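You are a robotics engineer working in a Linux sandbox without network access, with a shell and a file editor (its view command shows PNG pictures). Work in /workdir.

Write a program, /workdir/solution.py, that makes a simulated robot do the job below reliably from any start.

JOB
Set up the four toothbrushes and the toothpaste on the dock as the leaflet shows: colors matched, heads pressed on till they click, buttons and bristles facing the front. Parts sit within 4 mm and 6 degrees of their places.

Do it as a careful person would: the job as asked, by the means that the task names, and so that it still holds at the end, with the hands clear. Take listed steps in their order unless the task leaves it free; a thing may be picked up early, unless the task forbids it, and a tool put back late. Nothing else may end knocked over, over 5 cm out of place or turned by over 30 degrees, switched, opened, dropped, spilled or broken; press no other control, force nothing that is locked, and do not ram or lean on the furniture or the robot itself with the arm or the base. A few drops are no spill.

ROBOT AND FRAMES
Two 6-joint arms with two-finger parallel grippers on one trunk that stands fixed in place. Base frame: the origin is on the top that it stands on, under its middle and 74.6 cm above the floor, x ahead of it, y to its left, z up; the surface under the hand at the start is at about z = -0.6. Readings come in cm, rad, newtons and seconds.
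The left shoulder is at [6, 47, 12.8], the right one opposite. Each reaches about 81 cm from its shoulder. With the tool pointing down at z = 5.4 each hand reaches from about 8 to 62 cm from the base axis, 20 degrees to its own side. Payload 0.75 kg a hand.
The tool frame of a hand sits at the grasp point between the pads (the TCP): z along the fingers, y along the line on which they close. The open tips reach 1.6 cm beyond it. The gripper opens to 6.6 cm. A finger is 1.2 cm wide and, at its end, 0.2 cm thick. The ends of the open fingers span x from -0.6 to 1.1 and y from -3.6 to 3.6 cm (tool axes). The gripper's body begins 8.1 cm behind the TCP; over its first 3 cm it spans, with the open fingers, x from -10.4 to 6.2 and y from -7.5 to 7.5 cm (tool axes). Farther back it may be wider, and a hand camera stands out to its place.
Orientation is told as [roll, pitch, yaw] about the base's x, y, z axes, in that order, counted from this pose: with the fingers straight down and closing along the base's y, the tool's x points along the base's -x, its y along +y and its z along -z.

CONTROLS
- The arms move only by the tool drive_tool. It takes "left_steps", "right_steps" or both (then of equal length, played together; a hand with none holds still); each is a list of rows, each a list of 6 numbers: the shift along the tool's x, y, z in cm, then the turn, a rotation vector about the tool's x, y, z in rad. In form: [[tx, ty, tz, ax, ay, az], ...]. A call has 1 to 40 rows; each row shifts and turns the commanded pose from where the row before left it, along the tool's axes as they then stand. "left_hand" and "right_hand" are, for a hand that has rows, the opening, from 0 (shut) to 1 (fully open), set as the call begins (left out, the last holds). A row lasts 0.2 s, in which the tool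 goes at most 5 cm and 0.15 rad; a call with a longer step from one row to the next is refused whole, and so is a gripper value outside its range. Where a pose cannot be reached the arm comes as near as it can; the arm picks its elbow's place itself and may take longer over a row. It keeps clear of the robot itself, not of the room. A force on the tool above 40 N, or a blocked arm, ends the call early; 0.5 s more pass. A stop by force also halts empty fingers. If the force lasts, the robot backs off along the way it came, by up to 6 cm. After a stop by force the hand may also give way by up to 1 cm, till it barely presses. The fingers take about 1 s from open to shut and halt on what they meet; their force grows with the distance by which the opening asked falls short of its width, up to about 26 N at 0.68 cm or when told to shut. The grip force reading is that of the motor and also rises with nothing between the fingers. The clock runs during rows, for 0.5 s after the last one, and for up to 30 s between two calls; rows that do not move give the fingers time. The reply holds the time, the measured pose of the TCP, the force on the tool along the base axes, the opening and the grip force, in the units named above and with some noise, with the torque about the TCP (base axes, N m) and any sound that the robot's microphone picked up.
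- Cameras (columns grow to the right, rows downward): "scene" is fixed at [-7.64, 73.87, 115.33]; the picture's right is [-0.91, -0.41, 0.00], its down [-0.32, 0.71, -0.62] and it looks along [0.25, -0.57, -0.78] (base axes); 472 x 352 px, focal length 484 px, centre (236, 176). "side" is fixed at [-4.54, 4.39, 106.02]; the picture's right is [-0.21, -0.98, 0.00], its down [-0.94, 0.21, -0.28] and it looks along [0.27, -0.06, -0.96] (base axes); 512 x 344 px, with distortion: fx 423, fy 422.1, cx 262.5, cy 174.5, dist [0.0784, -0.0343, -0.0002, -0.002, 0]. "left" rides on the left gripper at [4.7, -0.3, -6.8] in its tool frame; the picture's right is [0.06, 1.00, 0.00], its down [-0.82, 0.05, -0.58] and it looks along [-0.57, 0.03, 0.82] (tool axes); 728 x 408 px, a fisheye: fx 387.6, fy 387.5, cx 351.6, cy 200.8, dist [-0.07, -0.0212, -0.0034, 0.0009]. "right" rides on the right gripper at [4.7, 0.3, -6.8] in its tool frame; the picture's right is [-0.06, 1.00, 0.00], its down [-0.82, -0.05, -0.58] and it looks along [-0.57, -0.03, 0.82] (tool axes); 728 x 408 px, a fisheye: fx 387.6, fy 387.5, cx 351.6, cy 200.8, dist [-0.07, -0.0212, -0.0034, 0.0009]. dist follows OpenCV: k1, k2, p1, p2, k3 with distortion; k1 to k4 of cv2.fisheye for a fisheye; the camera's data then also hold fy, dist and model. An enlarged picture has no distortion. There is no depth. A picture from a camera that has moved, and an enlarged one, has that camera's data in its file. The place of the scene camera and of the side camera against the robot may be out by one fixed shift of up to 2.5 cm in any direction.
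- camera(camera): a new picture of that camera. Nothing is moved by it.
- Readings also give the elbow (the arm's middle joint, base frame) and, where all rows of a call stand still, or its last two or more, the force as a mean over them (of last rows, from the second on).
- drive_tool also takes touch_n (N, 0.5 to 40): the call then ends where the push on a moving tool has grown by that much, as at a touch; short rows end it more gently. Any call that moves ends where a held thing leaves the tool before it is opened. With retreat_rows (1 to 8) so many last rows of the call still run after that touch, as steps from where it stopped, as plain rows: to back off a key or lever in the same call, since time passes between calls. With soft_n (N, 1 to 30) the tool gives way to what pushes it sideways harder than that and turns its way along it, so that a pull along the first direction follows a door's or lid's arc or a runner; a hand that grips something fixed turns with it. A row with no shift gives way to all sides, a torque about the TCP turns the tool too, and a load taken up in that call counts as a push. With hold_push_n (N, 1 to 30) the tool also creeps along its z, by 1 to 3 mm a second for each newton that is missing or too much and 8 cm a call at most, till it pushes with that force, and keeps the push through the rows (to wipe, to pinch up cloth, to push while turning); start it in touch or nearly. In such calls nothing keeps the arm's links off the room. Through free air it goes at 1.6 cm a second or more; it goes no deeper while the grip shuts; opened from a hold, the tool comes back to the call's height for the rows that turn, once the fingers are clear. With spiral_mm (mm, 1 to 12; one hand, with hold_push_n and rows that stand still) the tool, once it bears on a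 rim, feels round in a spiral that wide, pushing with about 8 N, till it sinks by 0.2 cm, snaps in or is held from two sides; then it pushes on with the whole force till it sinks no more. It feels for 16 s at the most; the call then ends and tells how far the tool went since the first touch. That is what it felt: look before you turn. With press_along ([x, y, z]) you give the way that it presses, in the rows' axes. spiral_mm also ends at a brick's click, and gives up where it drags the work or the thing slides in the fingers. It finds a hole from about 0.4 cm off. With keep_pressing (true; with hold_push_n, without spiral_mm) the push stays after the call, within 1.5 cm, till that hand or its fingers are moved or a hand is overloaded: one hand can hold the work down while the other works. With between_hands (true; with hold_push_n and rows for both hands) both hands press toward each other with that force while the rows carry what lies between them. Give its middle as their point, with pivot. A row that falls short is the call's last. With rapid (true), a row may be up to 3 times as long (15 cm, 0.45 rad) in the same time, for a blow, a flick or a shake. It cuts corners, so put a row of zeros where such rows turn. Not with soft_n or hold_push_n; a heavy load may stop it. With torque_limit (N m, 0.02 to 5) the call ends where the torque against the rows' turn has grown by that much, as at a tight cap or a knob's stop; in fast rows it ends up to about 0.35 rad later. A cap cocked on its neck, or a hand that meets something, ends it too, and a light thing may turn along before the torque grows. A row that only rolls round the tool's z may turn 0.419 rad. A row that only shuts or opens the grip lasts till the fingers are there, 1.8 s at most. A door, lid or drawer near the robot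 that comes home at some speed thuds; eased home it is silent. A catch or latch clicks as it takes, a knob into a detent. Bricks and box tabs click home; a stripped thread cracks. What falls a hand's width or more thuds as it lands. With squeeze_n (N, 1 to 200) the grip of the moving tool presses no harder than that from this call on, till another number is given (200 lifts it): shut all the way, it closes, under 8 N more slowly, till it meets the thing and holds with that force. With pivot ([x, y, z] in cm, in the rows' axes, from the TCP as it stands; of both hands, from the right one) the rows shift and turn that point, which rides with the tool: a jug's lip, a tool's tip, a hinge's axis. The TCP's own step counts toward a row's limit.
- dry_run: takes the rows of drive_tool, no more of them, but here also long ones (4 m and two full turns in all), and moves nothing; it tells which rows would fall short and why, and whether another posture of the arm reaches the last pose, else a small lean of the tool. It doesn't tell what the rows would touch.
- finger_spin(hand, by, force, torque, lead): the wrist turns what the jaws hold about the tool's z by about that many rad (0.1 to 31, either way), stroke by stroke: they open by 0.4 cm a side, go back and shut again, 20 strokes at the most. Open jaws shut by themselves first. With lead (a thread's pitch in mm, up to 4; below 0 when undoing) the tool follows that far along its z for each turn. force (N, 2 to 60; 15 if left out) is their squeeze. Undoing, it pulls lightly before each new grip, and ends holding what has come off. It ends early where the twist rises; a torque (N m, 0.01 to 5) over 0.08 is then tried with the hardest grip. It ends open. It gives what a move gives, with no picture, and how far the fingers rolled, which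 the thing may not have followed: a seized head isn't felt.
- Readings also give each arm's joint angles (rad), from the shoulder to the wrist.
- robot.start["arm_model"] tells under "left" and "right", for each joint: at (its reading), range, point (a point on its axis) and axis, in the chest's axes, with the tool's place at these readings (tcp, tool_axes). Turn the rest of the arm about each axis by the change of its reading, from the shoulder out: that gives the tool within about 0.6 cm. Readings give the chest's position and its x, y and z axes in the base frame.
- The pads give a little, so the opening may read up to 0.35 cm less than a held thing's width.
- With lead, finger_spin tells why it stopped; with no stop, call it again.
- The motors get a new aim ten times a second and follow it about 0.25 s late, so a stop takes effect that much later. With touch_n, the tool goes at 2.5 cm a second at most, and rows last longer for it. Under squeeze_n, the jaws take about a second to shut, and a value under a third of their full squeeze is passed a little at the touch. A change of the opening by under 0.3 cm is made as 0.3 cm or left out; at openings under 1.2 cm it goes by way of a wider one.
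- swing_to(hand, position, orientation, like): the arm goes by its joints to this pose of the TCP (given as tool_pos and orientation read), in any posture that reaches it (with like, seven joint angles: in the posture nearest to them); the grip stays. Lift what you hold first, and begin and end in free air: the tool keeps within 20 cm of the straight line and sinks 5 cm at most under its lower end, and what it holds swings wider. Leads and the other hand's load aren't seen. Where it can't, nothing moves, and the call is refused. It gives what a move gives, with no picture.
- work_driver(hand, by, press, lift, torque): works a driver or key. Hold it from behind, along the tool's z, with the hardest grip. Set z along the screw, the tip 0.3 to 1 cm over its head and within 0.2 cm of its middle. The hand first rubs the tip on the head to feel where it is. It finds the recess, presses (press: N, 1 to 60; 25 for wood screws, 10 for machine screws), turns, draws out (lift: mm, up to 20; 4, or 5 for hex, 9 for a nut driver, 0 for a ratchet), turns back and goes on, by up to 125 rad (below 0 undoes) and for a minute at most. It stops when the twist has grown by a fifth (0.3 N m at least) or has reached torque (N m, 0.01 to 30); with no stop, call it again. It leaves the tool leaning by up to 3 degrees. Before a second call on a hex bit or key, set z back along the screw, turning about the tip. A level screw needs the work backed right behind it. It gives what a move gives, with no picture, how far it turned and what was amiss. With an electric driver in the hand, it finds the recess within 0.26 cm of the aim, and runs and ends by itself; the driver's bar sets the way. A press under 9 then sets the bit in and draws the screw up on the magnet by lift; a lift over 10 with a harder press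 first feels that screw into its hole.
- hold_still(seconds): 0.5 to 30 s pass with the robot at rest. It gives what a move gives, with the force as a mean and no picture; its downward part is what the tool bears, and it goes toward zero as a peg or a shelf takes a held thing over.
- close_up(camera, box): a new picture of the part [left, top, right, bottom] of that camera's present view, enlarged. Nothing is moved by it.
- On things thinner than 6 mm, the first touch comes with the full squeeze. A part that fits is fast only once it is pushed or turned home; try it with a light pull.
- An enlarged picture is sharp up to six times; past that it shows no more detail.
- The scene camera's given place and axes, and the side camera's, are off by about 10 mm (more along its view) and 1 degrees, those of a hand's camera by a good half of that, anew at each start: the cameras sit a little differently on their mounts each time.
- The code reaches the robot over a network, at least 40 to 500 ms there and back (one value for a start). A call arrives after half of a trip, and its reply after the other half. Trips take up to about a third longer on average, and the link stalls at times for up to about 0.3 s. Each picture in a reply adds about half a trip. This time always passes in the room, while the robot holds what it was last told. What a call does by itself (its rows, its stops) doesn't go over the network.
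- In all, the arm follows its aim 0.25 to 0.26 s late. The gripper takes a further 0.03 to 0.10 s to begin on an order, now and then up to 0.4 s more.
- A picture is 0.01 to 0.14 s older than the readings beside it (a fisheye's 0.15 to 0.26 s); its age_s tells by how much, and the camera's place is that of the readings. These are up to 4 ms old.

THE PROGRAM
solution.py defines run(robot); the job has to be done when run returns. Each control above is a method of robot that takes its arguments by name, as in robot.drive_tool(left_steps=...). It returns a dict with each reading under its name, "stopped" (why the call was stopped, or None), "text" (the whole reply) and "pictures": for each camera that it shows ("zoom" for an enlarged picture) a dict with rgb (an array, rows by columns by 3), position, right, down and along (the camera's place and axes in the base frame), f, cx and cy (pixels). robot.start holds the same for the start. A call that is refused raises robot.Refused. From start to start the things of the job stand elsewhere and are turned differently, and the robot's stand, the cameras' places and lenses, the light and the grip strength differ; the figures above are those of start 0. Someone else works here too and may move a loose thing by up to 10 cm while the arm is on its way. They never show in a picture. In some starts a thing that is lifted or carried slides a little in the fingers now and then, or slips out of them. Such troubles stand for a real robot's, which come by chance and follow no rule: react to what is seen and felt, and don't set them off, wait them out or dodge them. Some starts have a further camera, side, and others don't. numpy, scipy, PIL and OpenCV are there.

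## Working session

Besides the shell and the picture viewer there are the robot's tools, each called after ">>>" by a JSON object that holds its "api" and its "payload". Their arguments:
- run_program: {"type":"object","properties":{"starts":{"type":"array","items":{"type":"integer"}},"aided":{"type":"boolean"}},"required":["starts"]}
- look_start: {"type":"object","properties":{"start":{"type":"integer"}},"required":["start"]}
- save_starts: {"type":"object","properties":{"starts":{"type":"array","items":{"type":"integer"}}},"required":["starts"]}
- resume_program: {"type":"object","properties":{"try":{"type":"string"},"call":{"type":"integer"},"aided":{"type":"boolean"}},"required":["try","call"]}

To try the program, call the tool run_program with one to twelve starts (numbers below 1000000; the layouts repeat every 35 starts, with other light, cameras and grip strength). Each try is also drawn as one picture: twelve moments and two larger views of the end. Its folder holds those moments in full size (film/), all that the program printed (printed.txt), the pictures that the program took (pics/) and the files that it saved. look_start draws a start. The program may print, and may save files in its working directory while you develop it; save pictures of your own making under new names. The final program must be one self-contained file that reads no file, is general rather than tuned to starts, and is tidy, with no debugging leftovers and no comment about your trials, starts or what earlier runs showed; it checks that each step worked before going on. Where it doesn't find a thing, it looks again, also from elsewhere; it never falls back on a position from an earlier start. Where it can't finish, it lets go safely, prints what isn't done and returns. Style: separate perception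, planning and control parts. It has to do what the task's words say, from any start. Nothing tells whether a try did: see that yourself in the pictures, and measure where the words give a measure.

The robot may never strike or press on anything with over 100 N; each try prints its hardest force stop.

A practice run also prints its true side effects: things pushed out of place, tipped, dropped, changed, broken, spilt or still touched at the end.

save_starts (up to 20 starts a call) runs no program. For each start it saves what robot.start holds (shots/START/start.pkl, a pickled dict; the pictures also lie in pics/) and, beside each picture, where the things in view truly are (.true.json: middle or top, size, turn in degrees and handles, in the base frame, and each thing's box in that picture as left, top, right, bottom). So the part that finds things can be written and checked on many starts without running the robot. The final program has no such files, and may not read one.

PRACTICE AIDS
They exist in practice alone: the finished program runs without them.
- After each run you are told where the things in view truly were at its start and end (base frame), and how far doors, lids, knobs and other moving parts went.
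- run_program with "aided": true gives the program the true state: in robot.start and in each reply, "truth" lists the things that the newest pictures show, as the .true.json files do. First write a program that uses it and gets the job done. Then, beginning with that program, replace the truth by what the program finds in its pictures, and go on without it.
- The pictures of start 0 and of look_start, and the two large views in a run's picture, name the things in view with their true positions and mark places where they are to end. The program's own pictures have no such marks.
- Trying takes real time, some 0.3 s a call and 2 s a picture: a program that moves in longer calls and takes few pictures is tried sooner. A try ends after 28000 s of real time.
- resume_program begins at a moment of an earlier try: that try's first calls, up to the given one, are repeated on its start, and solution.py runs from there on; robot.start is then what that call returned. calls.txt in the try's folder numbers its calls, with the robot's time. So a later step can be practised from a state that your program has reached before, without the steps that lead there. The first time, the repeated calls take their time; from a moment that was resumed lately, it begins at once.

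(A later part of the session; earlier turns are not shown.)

>>> {"api": "run_program", "payload": {"starts": [154,155,156,157,158,159,160,161,162,163,164,166]}}

```text
start 154: the program ran to its end; ended at 1597 s after 923 calls; force stops 0; side effects: none; picture: runs/058_start154/film.png
truly, at the start (base frame, cm): charging dock middle [31.9, -0.6, 1.6], turned -82.0 degrees; toothbrush handle middle [21.9, 32.1, 7.0], turned -61.0 degrees; marker ring middle [33.5, -36.2, 1.2], turned -85.0 degrees; head cover middle [40.4, -34.0, 4.5], turned -81.0 degrees; toothbrush handle middle [27.2, 20.5, 7.0], turned -86.0 degrees; marker ring middle [32.5, -25.3, 1.2], turned -85.0 degrees; head cover middle [41.0, -38.3, 4.5], turned 16.0 degrees; toothbrush handle middle [32.7, 35.5, 7.0], turned -74.0 degrees; marker ring middle [34.0, -41.7, 1.2], turned -85.0 degrees; head cover middle [43.0, 3.3, 3.7], turned -128.0 degrees; toothbrush handle middle [20.2, 25.1, 7.0], turned -124.0 degrees; marker ring middle [33.0, -30.8, 1.2], turned -85.0 degrees; head cover middle [50.4, -36.3, 3.7], turned -48.0 degrees; toothpaste dispenser middle [49.8, 25.0, 6.6], turned 129.0 degrees; brush head middle [27.5, -31.3, 4.1], turned -85.0 degrees; brush head middle [28.5, -47.9, 0.2], turned 78.0 degrees
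truly, at the end (base frame, cm): charging dock middle [31.9, -0.6, 1.6], turned -82.0 degrees; toothbrush handle middle [30.2, 11.8, 8.4], turned -82.0 degrees; marker ring middle [30.3, 11.7, 13.4], turned -138.0 degrees; head cover middle [31.8, -0.2, 18.0], turned 53.0 degrees; toothbrush handle middle [31.0, 5.8, 8.4], turned -82.0 degrees; marker ring middle [30.9, 5.8, 13.4], turned -179.0 degrees; head cover middle [32.7, -6.0, 18.0], turned 146.0 degrees; toothbrush handle middle [31.8, -0.1, 8.4], turned -81.0 degrees; marker ring middle [31.9, -0.1, 13.4], turned -169.0 degrees; head cover middle [30.2, 11.7, 18.0], turned -64.0 degrees; toothbrush handle middle [32.6, -6.1, 8.4], turned -82.0 degrees; marker ring middle [32.6, -6.1, 13.4], turned 73.0 degrees; head cover middle [31.1, 5.8, 18.0], turned -140.0 degrees; toothpaste dispenser middle [33.6, -12.7, 8.0], turned -54.0 degrees; brush head middle [30.2, 11.8, 17.6], turned -83.0 degrees; brush head middle [31.0, 5.8, 17.6], turned -82.0 degrees
Trying anew: no posture serves
blue: button -1 deg, bristles -1 deg, clicked
pink: button -1 deg, bristles -1 deg, clicked
green: button +0 deg, bristles +3 deg, clicked
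orange: button -0 deg, bristles +2 deg, clicked
All parts are in their places.

start 155: the program ran to its end; ended at 1410 s after 852 calls; force stops 0; side effects: none; picture: runs/058_start155/film.png
truly, at the start (base frame, cm): charging dock middle [25.3, 7.0, 2.0], turned 28.0 degrees; toothbrush handle middle [7.1, 33.5, 7.4], turned -100.0 degrees; marker ring middle [34.9, -23.7, 1.6], turned -79.0 degrees; head cover middle [14.6, -17.8, 4.1], turned -3.0 degrees; toothbrush handle middle [11.8, 26.1, 7.4], turned -49.0 degrees; marker ring middle [32.8, -12.9, 1.6], turned -79.0 degrees; head cover middle [11.0, -23.6, 4.1], turned -78.0 degrees; toothbrush handle middle [19.9, 47.7, 7.4], turned -111.0 degrees; marker ring middle [36.0, -29.1, 1.6], turned -79.0 degrees; head cover middle [48.2, -24.1, 4.1], turned 69.0 degrees; toothbrush handle middle [30.7, 29.0, 7.4], turned -45.0 degrees; marker ring middle [33.9, -18.3, 1.6], turned -79.0 degrees; head cover middle [36.6, -37.3, 4.1], turned 135.0 degrees; toothpaste dispenser middle [23.3, 25.3, 7.0], turned 42.0 degrees; brush head middle [28.5, -19.3, 4.5], turned -79.0 degrees; brush head middle [30.6, -30.1, 4.5], turned -79.0 degrees
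truly, at the end (base frame, cm): charging dock middle [25.3, 7.0, 2.0], turned 28.0 degrees; toothbrush handle middle [14.2, 1.2, 8.8], turned 28.0 degrees; marker ring middle [14.2, 1.1, 13.8], turned -89.0 degrees; head cover middle [14.3, 1.2, 18.4], turned -76.0 degrees; toothbrush handle middle [19.5, 4.0, 8.8], turned 27.0 degrees; marker ring middle [19.5, 4.0, 13.8], turned 78.0 degrees; head cover middle [19.6, 4.0, 18.4], turned -129.0 degrees; toothbrush handle middle [24.8, 6.8, 8.8], turned 28.0 degrees; marker ring middle [24.9, 6.8, 13.8], turned -152.0 degrees; head cover middle [30.2, 9.6, 18.4], turned 106.0 degrees; toothbrush handle middle [30.2, 9.5, 8.8], turned 30.0 degrees; marker ring middle [30.2, 9.5, 13.8], turned -129.0 degrees; head cover middle [24.8, 6.8, 18.4], turned 145.0 degrees; toothpaste dispenser middle [36.0, 12.8, 8.4], turned 80.0 degrees; brush head middle [14.2, 1.2, 18.0], turned 30.0 degrees; brush head middle [19.5, 4.0, 18.0], turned 30.0 degrees
Trying anew: the clear cover has moved
blue: button +1 deg, bristles +2 deg, clicked
pink: button -1 deg, bristles +1 deg, clicked
green: button +0 deg, bristles -0 deg, clicked
orange: button +3 deg, bristles +1 deg, clicked
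All parts are in their places.

start 156: the program ran to its end; ended at 1370 s after 876 calls; force stops 0; side effects: none; picture: runs/058_start156/film.png
truly, at the start (base frame, cm): charging dock middle [32.7, 8.6, 1.7], turned 178.0 degrees; toothbrush handle middle [24.8, 35.7, 7.1], turned -59.0 degrees; marker ring middle [35.3, -27.4, 1.4], turned -89.0 degrees; head cover middle [40.3, -6.8, 3.8], turned -175.0 degrees; toothbrush handle middle [20.8, 18.1, 7.1], turned -92.0 degrees; marker ring middle [35.1, -16.4, 1.4], turned -89.0 degrees; head cover middle [9.4, -14.9, 3.8], turned 27.0 degrees; toothbrush handle middle [39.9, 37.4, 7.1], turned -92.0 degrees; marker ring middle [35.4, -32.9, 1.4], turned -89.0 degrees; head cover middle [58.8, -18.5, 3.8], turned -135.0 degrees; toothbrush handle middle [31.2, 25.9, 7.1], turned -113.0 degrees; marker ring middle [35.2, -21.9, 1.4], turned -89.0 degrees; head cover middle [17.6, -14.2, 3.8], turned -88.0 degrees; toothpaste dispenser middle [22.9, 23.6, 6.7], turned -11.0 degrees; brush head middle [30.1, -19.9, 1.2], turned -142.0 degrees; brush head middle [29.5, -39.1, 0.8], turned -57.0 degrees
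truly, at the end (base frame, cm): charging dock middle [32.7, 8.6, 1.7], turned 178.0 degrees; toothbrush handle middle [45.2, 8.1, 8.5], turned 173.0 degrees; marker ring middle [45.2, 8.2, 13.6], turned -179.0 degrees; head cover middle [39.2, 8.3, 18.1], turned -143.0 degrees; toothbrush handle middle [39.3, 8.4, 8.5], turned 177.0 degrees; marker ring middle [39.2, 8.4, 13.6], turned -140.0 degrees; head cover middle [33.2, 8.6, 18.1], turned 151.0 degrees; toothbrush handle middle [33.2, 8.7, 8.5], turned 178.0 degrees; marker ring middle [33.3, 8.7, 13.6], turned -129.0 degrees; head cover middle [27.2, 8.8, 18.1], turned -130.0 degrees; toothbrush handle middle [27.2, 8.9, 8.5], turned 178.0 degrees; marker ring middle [27.2, 8.9, 13.6], turned 178.0 degrees; head cover middle [45.1, 8.2, 18.1], turned -84.0 degrees; toothpaste dispenser middle [20.6, 9.1, 8.1], turned 77.0 degrees; brush head middle [45.2, 8.1, 17.7], turned 178.0 degrees; brush head middle [39.3, 8.4, 17.7], turned 177.0 degrees
blue: button -4 deg, bristles -1 deg, clicked
pink: button -1 deg, bristles +0 deg, clicked
green: button +2 deg, bristles +2 deg, clicked
orange: button -1 deg, bristles +0 deg, clicked
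All parts are in their places.

start 157: the program ran to its end; ended at 1740 s after 969 calls; force stops 0; side effects: none; picture: runs/058_start157/film.png
truly, at the start (base frame, cm): charging dock middle [33.0, 3.3, 1.8], turned -97.0 degrees; toothbrush handle middle [22.6, 29.0, 7.2], turned -103.0 degrees; marker ring middle [27.0, -31.6, 1.5], turned -100.0 degrees; head cover middle [7.4, -11.0, 3.9], turned -54.0 degrees; toothbrush handle middle [14.9, 26.2, 7.2], turned -79.0 degrees; marker ring middle [29.0, -20.8, 1.5], turned -100.0 degrees; head cover middle [14.8, -37.8, 3.9], turned -108.0 degrees; toothbrush handle middle [43.3, 40.1, 7.2], turned -123.0 degrees; marker ring middle [26.1, -37.0, 1.5], turned -100.0 degrees; head cover middle [42.4, -26.6, 3.9], turned 83.0 degrees; toothbrush handle middle [43.1, 29.7, 7.2], turned -136.0 degrees; marker ring middle [28.0, -26.2, 1.5], turned -100.0 degrees; head cover middle [44.9, -10.4, 3.9], turned -135.0 degrees; toothpaste dispenser middle [43.8, 20.9, 6.8], turned -115.0 degrees; brush head middle [23.9, -16.5, 0.9], turned 86.0 degrees; brush head middle [20.6, -36.1, 4.3], turned -100.0 degrees
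truly, at the end (base frame, cm): charging dock middle [33.0, 3.3, 1.8], turned -97.0 degrees; toothbrush handle middle [34.5, 15.8, 8.6], turned -98.0 degrees; marker ring middle [34.5, 15.8, 13.7], turned 31.0 degrees; head cover middle [34.4, 15.8, 18.2], turned 81.0 degrees; toothbrush handle middle [33.7, 9.8, 8.6], turned -95.0 degrees; marker ring middle [33.7, 9.8, 13.7], turned -177.0 degrees; head cover middle [32.3, -2.1, 18.2], turned 66.0 degrees; toothbrush handle middle [33.1, 3.9, 8.6], turned -96.0 degrees; marker ring middle [33.0, 3.9, 13.7], turned -177.0 degrees; head cover middle [33.8, 9.9, 18.2], turned 1.0 degrees; toothbrush handle middle [32.3, -2.1, 8.6], turned -98.0 degrees; marker ring middle [32.3, -2.1, 13.7], turned -121.0 degrees; head cover middle [33.0, 3.8, 18.2], turned 140.0 degrees; toothpaste dispenser middle [31.5, -8.7, 8.2], turned -32.0 degrees; brush head middle [34.5, 15.8, 17.8], turned -98.0 degrees; brush head middle [33.7, 9.8, 18.0], turned -96.0 degrees
Trying anew: the orange head does not go on
blue: button -1 deg, bristles -1 deg, clicked
pink: button +1 deg, bristles +0 deg, clicked
green: button -0 deg, bristles -1 deg, clicked
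orange: button -2 deg, bristles -1 deg, clicked
All parts are in their places.

start 158: the program ran to its end; ended at 1892 s after 992 calls; force stops 0; side effects: none; picture: runs/058_start158/film.png
truly, at the start (base frame, cm): charging dock middle [29.8, 17.9, 1.7], turned 2.0 degrees; toothbrush handle middle [15.0, 29.2, 7.1], turned -96.0 degrees; marker ring middle [32.8, -27.6, 1.3], turned -102.0 degrees; head cover middle [40.5, 3.2, 3.8], turned 129.0 degrees; toothbrush handle middle [20.6, 28.6, 7.1], turned -81.0 degrees; marker ring middle [35.0, -16.8, 1.3], turned -102.0 degrees; head cover middle [34.9, 0.1, 3.8], turned -175.0 degrees; toothbrush handle middle [45.9, 45.7, 7.1], turned -123.0 degrees; marker ring middle [31.7, -33.0, 1.3], turned -102.0 degrees; head cover middle [22.7, 1.1, 3.8], turned 145.0 degrees; toothbrush handle middle [45.3, 30.2, 7.1], turned -85.0 degrees; marker ring middle [33.9, -22.2, 1.3], turned -102.0 degrees; head cover middle [46.6, -11.2, 3.8], turned 130.0 degrees; toothpaste dispenser middle [18.0, 41.6, 6.7], turned 95.0 degrees; brush head middle [27.6, -22.2, 1.2], turned 160.0 degrees; brush head middle [25.9, -35.3, 0.8], turned -122.0 degrees
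truly, at the end (base frame, cm): charging dock middle [29.8, 17.9, 1.7], turned 2.0 degrees; toothbrush handle middle [17.3, 17.4, 8.5], turned 0.0 degrees; marker ring middle [17.3, 17.3, 13.5], turned -119.0 degrees; head cover middle [17.3, 17.4, 18.1], turned 151.0 degrees; toothbrush handle middle [23.3, 17.6, 8.5], turned 2.0 degrees; marker ring middle [23.4, 17.6, 13.5], turned -129.0 degrees; head cover middle [35.3, 18.1, 18.1], turned -163.0 degrees; toothbrush handle middle [29.3, 17.9, 8.5], turned 4.0 degrees; marker ring middle [29.3, 17.8, 13.5], turned -86.0 degrees; head cover middle [23.3, 17.7, 18.1], turned 119.0 degrees; toothbrush handle middle [35.3, 18.1, 8.5], turned 0.0 degrees; marker ring middle [35.3, 18.1, 13.5], turned -161.0 degrees; head cover middle [29.3, 18.0, 18.1], turned -141.0 degrees; toothpaste dispenser middle [41.9, 18.4, 8.1], turned 108.0 degrees; brush head middle [17.3, 17.4, 17.7], turned 2.0 degrees; brush head middle [23.3, 17.6, 17.7], turned 3.0 degrees
blue: button -2 deg, bristles -1 deg, clicked
pink: button -0 deg, bristles +1 deg, clicked
green: button +2 deg, bristles +2 deg, clicked
orange: button -2 deg, bristles -0 deg, clicked
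All parts are in their places.

start 159: the program ran to its end; ended at 1567 s after 928 calls; force stops 0; side effects: none; picture: runs/058_start159/film.png
truly, at the start (base frame, cm): charging dock middle [38.7, -3.8, 1.8], turned -90.0 degrees; toothbrush handle middle [28.7, 27.6, 7.2], turned -91.0 degrees; marker ring middle [35.3, -37.3, 1.5], turned -91.0 degrees; head cover middle [28.3, -51.7, 3.9], turned -155.0 degrees; toothbrush handle middle [22.3, 11.9, 7.2], turned -127.0 degrees; marker ring middle [35.5, -26.3, 1.5], turned -91.0 degrees; head cover middle [16.6, -35.2, 3.9], turned -45.0 degrees; toothbrush handle middle [29.9, 33.9, 7.2], turned -52.0 degrees; marker ring middle [35.2, -42.8, 1.5], turned -91.0 degrees; head cover middle [17.2, -10.4, 3.9], turned 162.0 degrees; toothbrush handle middle [31.9, 19.6, 7.2], turned -61.0 degrees; marker ring middle [35.4, -31.8, 1.5], turned -91.0 degrees; head cover middle [43.7, -50.4, 3.9], turned 77.0 degrees; toothpaste dispenser middle [52.1, 27.9, 6.8], turned 137.0 degrees; brush head middle [28.7, -30.3, 1.2], turned 179.0 degrees; brush head middle [29.7, -42.7, 4.3], turned -91.0 degrees
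truly, at the end (base frame, cm): charging dock middle [38.7, -3.8, 1.8], turned -90.0 degrees; toothbrush handle middle [38.6, 8.7, 8.6], turned -91.0 degrees; marker ring middle [38.6, 8.6, 13.7], turned 148.0 degrees; head cover middle [38.7, 2.6, 18.2], turned 121.0 degrees; toothbrush handle middle [38.7, 2.7, 8.6], turned -90.0 degrees; marker ring middle [38.7, 2.8, 13.7], turned -140.0 degrees; head cover middle [38.9, -9.4, 18.2], turned 78.0 degrees; toothbrush handle middle [38.8, -3.4, 8.6], turned -89.0 degrees; marker ring middle [38.8, -3.4, 13.7], turned 169.0 degrees; head cover middle [38.7, 8.6, 18.2], turned -151.0 degrees; toothbrush handle middle [38.8, -9.4, 8.6], turned -89.0 degrees; marker ring middle [38.8, -9.4, 13.7], turned -32.0 degrees; head cover middle [38.9, -3.4, 18.2], turned 21.0 degrees; toothpaste dispenser middle [38.9, -16.1, 8.2], turned 27.0 degrees; brush head middle [38.6, 8.7, 17.8], turned -91.0 degrees; brush head middle [38.7, 2.7, 17.9], turned -91.0 degrees
blue: button -3 deg, bristles -1 deg, clicked
pink: button -1 deg, bristles -2 deg, clicked
green: button -0 deg, bristles -1 deg, clicked
orange: button -0 deg, bristles -2 deg, clicked
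All parts are in their places.

start 160: the program ran to its end; ended at 1824 s after 925 calls; force stops 0; side effects: none; picture: runs/058_start160/film.png
truly, at the start (base frame, cm): charging dock middle [35.5, 10.6, 1.4], turned -94.0 degrees; toothbrush handle middle [30.5, 40.2, 6.8], turned -126.0 degrees; marker ring middle [21.8, -21.8, 1.0], turned -92.0 degrees; head cover middle [48.3, 3.6, 3.5], turned -151.0 degrees; toothbrush handle middle [19.6, 21.9, 6.8], turned -130.0 degrees; marker ring middle [22.1, -10.8, 1.0], turned -92.0 degrees; head cover middle [44.0, -10.4, 3.5], turned -103.0 degrees; toothbrush handle middle [46.5, 27.9, 6.8], turned -97.0 degrees; marker ring middle [21.6, -27.3, 1.0], turned -92.0 degrees; head cover middle [39.5, -19.4, 3.5], turned -16.0 degrees; toothbrush handle middle [35.1, 33.3, 6.8], turned -130.0 degrees; marker ring middle [22.0, -16.3, 1.0], turned -92.0 degrees; head cover middle [21.1, -35.4, 3.5], turned -3.0 degrees; toothpaste dispenser middle [43.5, 46.2, 6.4], turned 54.0 degrees; brush head middle [15.7, -13.3, 0.8], turned 151.0 degrees; brush head middle [16.1, -27.1, 3.9], turned -92.0 degrees
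truly, at the end (base frame, cm): charging dock middle [35.5, 10.6, 1.4], turned -94.0 degrees; toothbrush handle middle [36.4, 23.1, 8.2], turned -95.0 degrees; marker ring middle [36.4, 23.1, 13.2], turned -97.0 degrees; head cover middle [35.5, 11.1, 17.8], turned -93.0 degrees; toothbrush handle middle [36.0, 17.1, 8.2], turned -94.0 degrees; marker ring middle [36.0, 17.1, 13.2], turned 27.0 degrees; head cover middle [36.4, 23.0, 17.8], turned -177.0 degrees; toothbrush handle middle [35.5, 11.1, 8.2], turned -93.0 degrees; marker ring middle [35.5, 11.1, 13.2], turned 134.0 degrees; head cover middle [36.0, 17.1, 17.8], turned 26.0 degrees; toothbrush handle middle [35.1, 5.1, 8.2], turned -94.0 degrees; marker ring middle [35.0, 5.1, 13.2], turned 174.0 degrees; head cover middle [35.2, 5.1, 17.8], turned -82.0 degrees; toothpaste dispenser middle [34.5, -1.5, 7.8], turned 150.0 degrees; brush head middle [36.4, 23.1, 17.4], turned -96.0 degrees; brush head middle [36.0, 17.1, 17.4], turned -94.0 degrees
blue: button -1 deg, bristles -1 deg, clicked
pink: button -0 deg, bristles +0 deg, clicked
green: button -0 deg, bristles -2 deg, clicked
orange: button -0 deg, bristles -1 deg, clicked
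All parts are in their places.

start 161: the program ran to its end; ended at 1631 s after 967 calls; force stops 0; side effects: none; picture: runs/058_start161/film.png
truly, at the start (base frame, cm): charging dock middle [23.6, 2.2, 1.9], turned -127.0 degrees; toothbrush handle middle [17.5, 27.9, 7.3], turned -111.0 degrees; marker ring middle [27.4, -29.0, 1.5], turned -91.0 degrees; head cover middle [39.8, -20.0, 4.0], turned -64.0 degrees; toothbrush handle middle [20.7, 22.3, 7.3], turned -107.0 degrees; marker ring middle [27.6, -18.1, 1.5], turned -91.0 degrees; head cover middle [40.2, -27.1, 4.0], turned -106.0 degrees; toothbrush handle middle [31.0, 34.2, 7.3], turned -99.0 degrees; marker ring middle [27.3, -34.5, 1.5], turned -91.0 degrees; head cover middle [22.0, -50.7, 4.0], turned -90.0 degrees; toothbrush handle middle [33.7, 27.9, 7.3], turned -57.0 degrees; marker ring middle [27.5, -23.5, 1.5], turned -91.0 degrees; head cover middle [40.0, -47.4, 4.0], turned 167.0 degrees; toothpaste dispenser middle [41.0, 18.1, 6.9], turned -106.0 degrees; brush head middle [22.0, -23.4, 4.4], turned -91.0 degrees; brush head middle [22.9, -37.8, 1.0], turned 156.0 degrees
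truly, at the end (base frame, cm): charging dock middle [23.6, 2.2, 1.9], turned -127.0 degrees; toothbrush handle middle [31.0, 12.3, 8.7], turned -126.0 degrees; marker ring middle [31.1, 12.3, 13.7], turned -178.0 degrees; head cover middle [31.0, 12.3, 18.3], turned 170.0 degrees; toothbrush handle middle [27.4, 7.5, 8.7], turned -126.0 degrees; marker ring middle [27.4, 7.4, 13.7], turned -147.0 degrees; head cover middle [27.4, 7.4, 18.3], turned 109.0 degrees; toothbrush handle middle [23.9, 2.7, 8.7], turned -126.0 degrees; marker ring middle [23.9, 2.7, 13.7], turned -27.0 degrees; head cover middle [24.0, 2.6, 18.3], turned 120.0 degrees; toothbrush handle middle [20.2, -2.2, 8.7], turned -127.0 degrees; marker ring middle [20.2, -2.2, 13.7], turned -88.0 degrees; head cover middle [20.3, -2.2, 18.3], turned 168.0 degrees; toothpaste dispenser middle [16.3, -7.5, 8.3], turned -63.0 degrees; brush head middle [31.0, 12.3, 17.9], turned -126.0 degrees; brush head middle [27.4, 7.5, 17.9], turned -126.0 degrees
Trying anew: the pink head does not go on
blue: button +1 deg, bristles +1 deg, clicked
pink: button +1 deg, bristles +1 deg, clicked
green: button +1 deg, bristles +2 deg, clicked
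orange: button -0 deg, bristles -2 deg, clicked
All parts are in their places.

start 162: the program ran to its end; ended at 1388 s after 853 calls; force stops 0; side effects: none; picture: runs/058_start162/film.png
truly, at the start (base frame, cm): charging dock middle [33.4, -0.8, 2.1], turned -90.0 degrees; toothbrush handle middle [23.5, 29.9, 7.5], turned -103.0 degrees; marker ring middle [33.5, -33.2, 1.7], turned -91.0 degrees; head cover middle [43.7, -13.7, 4.2], turned 145.0 degrees; toothbrush handle middle [18.1, 11.0, 7.5], turned -81.0 degrees; marker ring middle [33.7, -22.2, 1.7], turned -91.0 degrees; head cover middle [15.1, -1.6, 4.2], turned -22.0 degrees; toothbrush handle middle [36.5, 35.9, 7.5], turned -100.0 degrees; marker ring middle [33.4, -38.6, 1.7], turned -91.0 degrees; head cover middle [48.6, -32.9, 4.2], turned 72.0 degrees; toothbrush handle middle [24.4, 19.5, 7.5], turned -114.0 degrees; marker ring middle [33.6, -27.7, 1.7], turned -91.0 degrees; head cover middle [15.3, -21.0, 4.2], turned 132.0 degrees; toothpaste dispenser middle [20.8, -2.8, 7.1], turned 14.0 degrees; brush head middle [28.1, -27.6, 4.6], turned -91.0 degrees; brush head middle [25.2, -50.1, 0.8], turned -78.0 degrees
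truly, at the end (base frame, cm): charging dock middle [33.4, -0.8, 2.1], turned -90.0 degrees; toothbrush handle middle [33.4, 11.7, 8.9], turned -89.0 degrees; marker ring middle [33.4, 11.7, 13.9], turned 178.0 degrees; head cover middle [33.4, 5.6, 18.5], turned 78.0 degrees; toothbrush handle middle [33.3, 5.7, 8.9], turned -88.0 degrees; marker ring middle [33.3, 5.7, 13.9], turned -170.0 degrees; head cover middle [33.4, -0.2, 18.5], turned -65.0 degrees; toothbrush handle middle [33.4, -0.3, 8.9], turned -89.0 degrees; marker ring middle [33.4, -0.3, 13.9], turned 158.0 degrees; head cover middle [33.5, -6.3, 18.5], turned 76.0 degrees; toothbrush handle middle [33.4, -6.3, 8.9], turned -90.0 degrees; marker ring middle [33.4, -6.3, 13.9], turned -146.0 degrees; head cover middle [33.4, 11.7, 18.5], turned 117.0 degrees; toothpaste dispenser middle [33.4, -13.1, 8.5], turned 94.0 degrees; brush head middle [33.4, 11.7, 18.1], turned -89.0 degrees; brush head middle [33.3, 5.7, 18.1], turned -89.0 degrees
Trying anew: no posture serves
blue: button -0 deg, bristles +2 deg, clicked
pink: button +1 deg, bristles +1 deg, clicked
green: button -1 deg, bristles -2 deg, clicked
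orange: button -1 deg, bristles -2 deg, clicked
All parts are in their places.

start 163: the program ran to its end; ended at 1669 s after 887 calls; force stops 0; side effects: none; picture: runs/058_start163/film.png
truly, at the start (base frame, cm): charging dock middle [37.1, 3.0, 1.2], turned 96.0 degrees; toothbrush handle middle [33.2, 24.0, 6.6], turned -56.0 degrees; marker ring middle [33.6, -34.0, 0.8], turned -105.0 degrees; head cover middle [14.5, -8.9, 3.3], turned -179.0 degrees; toothbrush handle middle [21.7, 22.7, 6.6], turned -118.0 degrees; marker ring middle [36.5, -23.4, 0.8], turned -105.0 degrees; head cover middle [17.7, -14.7, 3.3], turned -37.0 degrees; toothbrush handle middle [25.5, 32.5, 6.6], turned -76.0 degrees; marker ring middle [32.2, -39.4, 0.8], turned -105.0 degrees; head cover middle [48.4, -14.2, 3.3], turned -104.0 degrees; toothbrush handle middle [35.1, 33.8, 6.6], turned -102.0 degrees; marker ring middle [35.0, -28.7, 0.8], turned -105.0 degrees; head cover middle [52.0, -20.0, 3.3], turned 61.0 degrees; toothpaste dispenser middle [46.3, 17.5, 6.2], turned -3.0 degrees; brush head middle [29.7, -27.3, 3.7], turned -105.0 degrees; brush head middle [28.9, -35.9, 0.6], turned 51.0 degrees
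truly, at the end (base frame, cm): charging dock middle [37.1, 3.0, 1.2], turned 96.0 degrees; toothbrush handle middle [38.4, -9.4, 8.0], turned 96.0 degrees; marker ring middle [38.5, -9.4, 13.0], turned -116.0 degrees; head cover middle [38.5, -9.4, 17.6], turned 88.0 degrees; toothbrush handle middle [37.8, -3.5, 8.0], turned 97.0 degrees; marker ring middle [37.9, -3.5, 13.0], turned 143.0 degrees; head cover middle [37.8, -3.6, 17.6], turned -121.0 degrees; toothbrush handle middle [37.2, 2.5, 8.0], turned 96.0 degrees; marker ring middle [37.2, 2.6, 13.0], turned -141.0 degrees; head cover middle [37.1, 2.5, 17.6], turned -158.0 degrees; toothbrush handle middle [36.6, 8.4, 8.0], turned 96.0 degrees; marker ring middle [36.6, 8.4, 13.0], turned -166.0 degrees; head cover middle [36.6, 8.4, 17.6], turned -1.0 degrees; toothpaste dispenser middle [35.8, 15.2, 7.6], turned 3.0 degrees; brush head middle [38.4, -9.4, 17.2], turned 95.0 degrees; brush head middle [37.8, -3.5, 17.2], turned 101.0 degrees
blue: button -1 deg, bristles -2 deg, clicked
pink: button +0 deg, bristles +3 deg, clicked
green: button -2 deg, bristles -0 deg, clicked
orange: button +0 deg, bristles +1 deg, clicked
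All parts are in their places.

start 164: the program ran to its end; ended at 1994 s after 1028 calls; force stops 0; side effects: none; picture: runs/058_start164/film.png
truly, at the start (base frame, cm): charging dock middle [37.2, 5.9, 1.3], turned -94.0 degrees; toothbrush handle middle [34.5, 41.7, 6.7], turned -130.0 degrees; marker ring middle [30.5, -26.5, 1.0], turned -97.0 degrees; head cover middle [52.6, -20.5, 3.4], turned 32.0 degrees; toothbrush handle middle [19.2, 24.9, 6.7], turned -118.0 degrees; marker ring middle [31.9, -15.6, 1.0], turned -97.0 degrees; head cover middle [44.9, -29.9, 3.4], turned -87.0 degrees; toothbrush handle middle [30.8, 33.9, 6.7], turned -84.0 degrees; marker ring middle [29.8, -31.9, 1.0], turned -97.0 degrees; head cover middle [11.5, -16.0, 3.4], turned -144.0 degrees; toothbrush handle middle [40.5, 26.2, 6.7], turned -70.0 degrees; marker ring middle [31.2, -21.0, 1.0], turned -97.0 degrees; head cover middle [47.0, -6.5, 3.4], turned -68.0 degrees; toothpaste dispenser middle [47.6, 33.6, 6.3], turned 166.0 degrees; brush head middle [25.8, -20.3, 3.8], turned -97.0 degrees; brush head middle [22.9, -31.0, 0.6], turned 117.0 degrees
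truly, at the end (base frame, cm): charging dock middle [37.2, 5.9, 1.3], turned -94.0 degrees; toothbrush handle middle [38.2, 18.4, 8.1], turned -94.0 degrees; marker ring middle [38.1, 18.4, 13.2], turned -61.0 degrees; head cover middle [36.8, 0.4, 17.7], turned 20.0 degrees; toothbrush handle middle [37.7, 12.4, 8.1], turned -92.0 degrees; marker ring middle [37.7, 12.4, 13.2], turned -31.0 degrees; head cover middle [37.7, 12.4, 17.7], turned -77.0 degrees; toothbrush handle middle [37.3, 6.4, 8.1], turned -95.0 degrees; marker ring middle [37.2, 6.5, 13.2], turned -163.0 degrees; head cover middle [37.3, 6.4, 17.7], turned -139.0 degrees; toothbrush handle middle [36.8, 0.5, 8.1], turned -93.0 degrees; marker ring middle [36.8, 0.5, 13.2], turned -141.0 degrees; head cover middle [38.1, 18.4, 17.7], turned 64.0 degrees; toothpaste dispenser middle [36.3, -6.2, 7.7], turned -123.0 degrees; brush head middle [38.2, 18.4, 17.4], turned -94.0 degrees; brush head middle [37.7, 12.4, 17.4], turned -93.0 degrees
blue: button -0 deg, bristles +1 deg, clicked
pink: button +1 deg, bristles +1 deg, clicked
green: button -2 deg, bristles -1 deg, clicked
orange: button -0 deg, bristles -1 deg, clicked
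All parts are in their places.

start 166: the program ran to its end; ended at 1953 s after 1056 calls; force stops 0; side effects: none; picture: runs/058_start166/film.png
truly, at the start (base frame, cm): charging dock middle [29.3, 13.1, 1.7], turned 90.0 degrees; toothbrush handle middle [23.4, 42.1, 7.1], turned -60.0 degrees; marker ring middle [30.8, -27.1, 1.4], turned -90.0 degrees; head cover middle [49.6, -1.2, 3.8], turned -116.0 degrees; toothbrush handle middle [19.6, 27.2, 7.1], turned -130.0 degrees; marker ring middle [30.8, -16.1, 1.4], turned -90.0 degrees; head cover middle [14.9, 10.9, 3.8], turned 89.0 degrees; toothbrush handle middle [45.1, 33.6, 7.1], turned -118.0 degrees; marker ring middle [30.8, -32.6, 1.4], turned -90.0 degrees; head cover middle [11.4, -14.3, 3.8], turned 77.0 degrees; toothbrush handle middle [50.4, 29.6, 7.1], turned -65.0 degrees; marker ring middle [30.8, -21.6, 1.4], turned -90.0 degrees; head cover middle [49.3, -22.7, 3.8], turned 51.0 degrees; toothpaste dispenser middle [45.7, 9.0, 6.7], turned 13.0 degrees; brush head middle [25.3, -21.6, 4.2], turned -90.0 degrees; brush head middle [25.8, -30.9, 1.2], turned -132.0 degrees
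truly, at the end (base frame, cm): charging dock middle [29.3, 13.1, 1.7], turned 90.0 degrees; toothbrush handle middle [29.3, 0.6, 8.5], turned 89.0 degrees; marker ring middle [29.4, 0.6, 13.6], turned -123.0 degrees; head cover middle [29.3, 6.5, 18.1], turned 178.0 degrees; toothbrush handle middle [29.3, 6.6, 8.5], turned 90.0 degrees; marker ring middle [29.3, 6.6, 13.6], turned 139.0 degrees; head cover middle [29.3, 18.6, 18.1], turned -111.0 degrees; toothbrush handle middle [29.3, 12.6, 8.5], turned 90.0 degrees; marker ring middle [29.3, 12.6, 13.6], turned -171.0 degrees; head cover middle [29.4, 0.6, 18.1], turned -36.0 degrees; toothbrush handle middle [29.3, 18.6, 8.5], turned 91.0 degrees; marker ring middle [29.3, 18.6, 13.6], turned -151.0 degrees; head cover middle [29.2, 12.6, 18.1], turned -58.0 degrees; toothpaste dispenser middle [29.2, 25.3, 8.1], turned 4.0 degrees; brush head middle [29.3, 0.6, 17.7], turned 90.0 degrees; brush head middle [29.3, 6.6, 17.7], turned 88.0 degrees
Trying anew: there is no place to put the load
blue: button -2 deg, bristles -1 deg, clicked
pink: button -1 deg, bristles -2 deg, clicked
green: button -1 deg, bristles -1 deg, clicked
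orange: button +1 deg, bristles +1 deg, clicked
All parts are in their places.
```

```bash
cd /workdir; for d in runs/055_*; do echo == $d; grep -h "  skew\|TWIST\|snap\|INSPECT.*handle" $d/log.txt | awk '{ if ($4=="skew") printf " s%.1f/h%.1f/z%.2f", $5,$7,$NF; else if ($4=="TWIST") printf " T(%s,%s,%.0f)", substr($5,1,1),$6,$9; else if ($4=="INSPECT") printf " I%s", $7; else printf " SNAP" } END {print ""}'; done; ls runs/058_start157 runs/058_start157/film; ls runs/058_start157/pics | wc -l; tail -3 runs/058_start157/calls.txt | cut -c1-300
```

```text
== runs/055_start133
 s1.1/h-0.2/z1.51 T(b,head,-1) SNAP SNAP s1.4/h-0.5/z0.11 s-29.2/h0.9/z1.58 T(p,head,29) s179.0/h1.3/z1.39 T(p,head,-179) s-179.7/h0.9/z1.47 T(p,head,100) s-120.1/h40.2/z1.43 T(p,head,120) s-0.9/h42.3/z1.50 T(p,head,1) SNAP SNAP s-1.0/h43.7/z0.01 s-7.9/h-0.0/z1.49 T(g,head,8) s-0.0/h0.1/z1.57 T(g,head,0) SNAP SNAP s0.6/h0.3/z0.10 s1.1/h0.6/z1.54 T(o,head,-1) SNAP SNAP s0.7/h0.1/z0.07 T(p,head,-45) s-2.8/h0.5/z-0.05 ITrue ITrue ITrue ITrue
== runs/055_start140
 s1.6/h-1.1/z1.45 T(b,head,-2) SNAP SNAP s0.6/h-2.1/z-0.03 s-1.0/h0.2/z1.46 T(p,head,1) SNAP SNAP s0.2/h0.1/z0.01 s-1.8/h0.8/z1.53 T(g,head,2) SNAP SNAP s1.5/h1.0/z0.08 s-4.5/h-0.6/z1.57 T(o,head,5) s0.2/h-0.9/z1.56 T(o,head,-0) SNAP SNAP s-1.2/h-0.4/z-0.05 ITrue ITrue ITrue ITrue
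== runs/055_start144
 T(o,handle,-5) s2.2/h-1.5/z1.41 T(o,head,-2) SNAP SNAP s1.0/h-2.5/z0.02 s-1.8/h0.2/z1.55 T(g,head,2) SNAP SNAP s-0.2/h-0.4/z-0.03 s-112.4/h0.8/z1.46 T(p,head,112) s-13.0/h10.5/z1.51 T(p,head,13) s0.2/h9.3/z1.58 T(p,head,-0) SNAP SNAP s-1.5/h10.2/z0.04 s0.0/h-0.1/z1.50 T(b,head,-0) SNAP SNAP s-1.0/h-0.9/z-0.01 T(p,head,-9) s-2.0/h0.4/z0.16 ITrue ITrue ITrue ITrue
== runs/055_start145
 T(b,handle,3) T(p,handle,-3) T(g,handle,-5) s3.7/h0.6/z1.40 T(o,head,-4) s-2.3/h0.6/z1.43 T(o,head,2) SNAP SNAP s0.6/h0.8/z-0.04 s-79.6/h1.2/z1.49 T(g,head,80) s2.7/h-0.2/z1.62 T(g,head,-3) SNAP SNAP s-1.6/h0.5/z0.08 s-71.8/h0.4/z1.53 T(p,head,72) s1.6/h0.7/z1.49 T(p,head,-2) SNAP SNAP s-0.4/h0.4/z0.01 s-92.0/h-0.8/z1.38 T(b,head,92) s-1.6/h1.0/z1.43 T(b,head,2) SNAP SNAP s1.2/h-0.1/z0.02 ITrue ITrue ITrue ITrue
== runs/055_start146
 s-83.9/h-0.5/z1.57 T(b,head,84) s-75.7/h75.9/z1.45 T(b,head,76) s0.0/h75.8/z1.29 T(b,head,-0) SNAP SNAP s-0.7/h76.4/z0.04 s14.3/h-1.5/z1.59 T(p,head,-14) s-0.6/h-1.0/z1.48 T(p,head,1) SNAP SNAP s-0.2/h-1.1/z0.04 s2.1/h-1.2/z1.50 T(g,head,-2) SNAP SNAP s-1.3/h-0.6/z0.08 s-0.5/h-1.5/z1.52 T(o,head,1) SNAP SNAP s-3.4/h2.6/z0.04 T(b,handle,-76) ITrue ITrue ITrue ITrue ITrue ITrue ITrue ITrue
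== runs/055_start147
 s-58.0/h-1.1/z1.42 T(b,head,58) s1.4/h-2.3/z1.47 T(b,head,-1) SNAP SNAP s-1.3/h-1.4/z0.01 s3.0/h0.4/z1.50 T(p,head,-3) SNAP SNAP s1.1/h0.3/z0.06 s2.4/h1.1/z1.48 T(g,head,-2) SNAP SNAP s0.3/h0.5/z0.04 s17.9/h-0.3/z1.46 T(o,head,-18) s-0.5/h-0.4/z1.43 T(o,head,0) SNAP SNAP s0.2/h-0.4/z0.04 ITrue ITrue ITrue ITrue
== runs/055_start148
 s126.6/h-0.1/z1.56 T(o,head,-127) s1.0/h0.1/z1.46 T(o,head,-1) SNAP SNAP s-1.4/h0.9/z0.15 s-3.4/h-0.4/z1.50 T(g,head,3) s-0.4/h-0.8/z1.64 T(g,head,0) SNAP SNAP s-4.5/h-1.3/z0.09 T(g,head,4) s-0.7/h-0.2/z0.10 s108.2/h0.0/z1.65 T(p,head,-108) s-0.4/h-0.2/z1.47 T(p,head,0) SNAP SNAP s-0.6/h-0.2/z-0.01 s-0.3/h0.5/z1.46 T(b,head,0) SNAP SNAP s1.3/h0.6/z-0.05 ITrue ITrue ITrue ITrue
== runs/055_start149
 T(p,handle,-76) s-65.1/h-0.8/z1.54 T(b,head,65) s-2.1/h-0.5/z1.57 T(b,head,2) SNAP SNAP s-0.3/h0.0/z0.01 s-1.1/h-1.1/z1.46 T(p,head,1) SNAP SNAP s-0.7/h-1.6/z0.15 s-0.6/h0.3/z1.55 T(g,head,1) SNAP SNAP s-0.1/h1.0/z0.19 s1.1/h0.3/z1.62 T(o,head,-1) SNAP SNAP s0.6/h-0.4/z0.02 ITrue ITrue ITrue ITrue
== runs/055_start150
 T(p,handle,4) s-57.7/h0.6/z1.55 T(b,head,58) s-1.3/h0.1/z1.55 T(b,head,1) SNAP SNAP s0.5/h0.2/z-0.02 s0.1/h-0.8/z1.64 T(p,head,-0) SNAP SNAP s-0.0/h1.3/z0.09 s1.5/h-0.3/z1.65 T(g,head,-1) SNAP SNAP s0.2/h0.5/z0.01 s-1.6/h-1.1/z1.51 T(o,head,2) SNAP SNAP s0.2/h-0.6/z0.03 ITrue ITrue ITrue ITrue
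== runs/055_start151
 s57.9/h-1.0/z1.41 T(o,head,-58) s4.4/h-4.7/z1.53 T(o,head,-4) s1.3/h-3.9/z1.58 T(o,head,-1) SNAP SNAP s1.4/h-5.4/z-0.03 s21.1/h-1.3/z1.51 T(g,head,-21) s1.0/h-0.8/z1.64 T(g,head,-1) SNAP SNAP s1.0/h-1.5/z0.01 s122.2/h1.1/z1.56 T(p,head,-122) s8.0/h-5.9/z1.56 T(p,head,-8) s1.5/h-7.3/z1.53 T(p,head,-2) SNAP SNAP s-0.3/h-6.2/z0.12 s-0.2/h1.9/z1.59 T(b,head,0) SNAP SNAP s-1.2/h2.2/z0.03 T(o,handle,4) T(p,head,6) s-1.3/h1.1/z0.05 ITrue ITrue ITrue ITrue
== runs/055_start152
 T(o,handle,137) T(p,handle,-3) s-39.1/h-3.1/z1.52 T(b,head,39) s-3.3/h-0.3/z1.49 T(b,head,3) SNAP SNAP s-1.5/h0.2/z-0.24 s50.5/h0.6/z1.51 T(p,head,-51) s0.7/h0.6/z1.46 T(p,head,-1) SNAP SNAP s-0.3/h0.9/z-0.03 s5.4/h1.9/z1.52 T(g,head,-5) s-0.6/h2.1/z1.60 T(g,head,1) SNAP SNAP s0.7/h2.3/z-0.00 s3.1/h-2.6/z1.51 T(o,head,-3) SNAP SNAP s-0.4/h0.4/z-0.00 ITrue ITrue ITrue ITrue
== runs/055_start153
 T(g,handle,-4) s71.5/h-1.1/z1.61 T(b,head,-72) s-3.8/h1.1/z1.64 T(b,head,4) s1.7/h-0.2/z1.53 T(b,head,-2) SNAP SNAP s-1.5/h1.3/z0.18 s-51.5/h-1.3/z1.64 T(p,head,52) s0.2/h-2.2/z1.64 T(p,head,-0) SNAP SNAP s-0.4/h-0.7/z0.01 s8.2/h1.8/z1.49 T(g,head,-8) s0.4/h2.1/z1.52 T(g,head,-0) SNAP SNAP s0.2/h1.9/z0.03 s-2.6/h2.4/z1.45 T(o,head,3) SNAP SNAP s1.9/h0.7/z-0.04 ITrue ITrue ITrue ITrue
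runs/058_start157:
calls.txt
film
film.png
pics
printed.txt
solution.py

runs/058_start157/film:
00_0s.png
01_52s.png
02_97s.png
03_169s.png
04_279s.png
05_398s.png
06_612s.png
07_795s.png
08_984s.png
09_1216s.png
10_1426s.png
11_1740s.png
834
967 1734.1 s drive_tool
968 1734.3 s close_up
969 1739.8 s drive_tool
```

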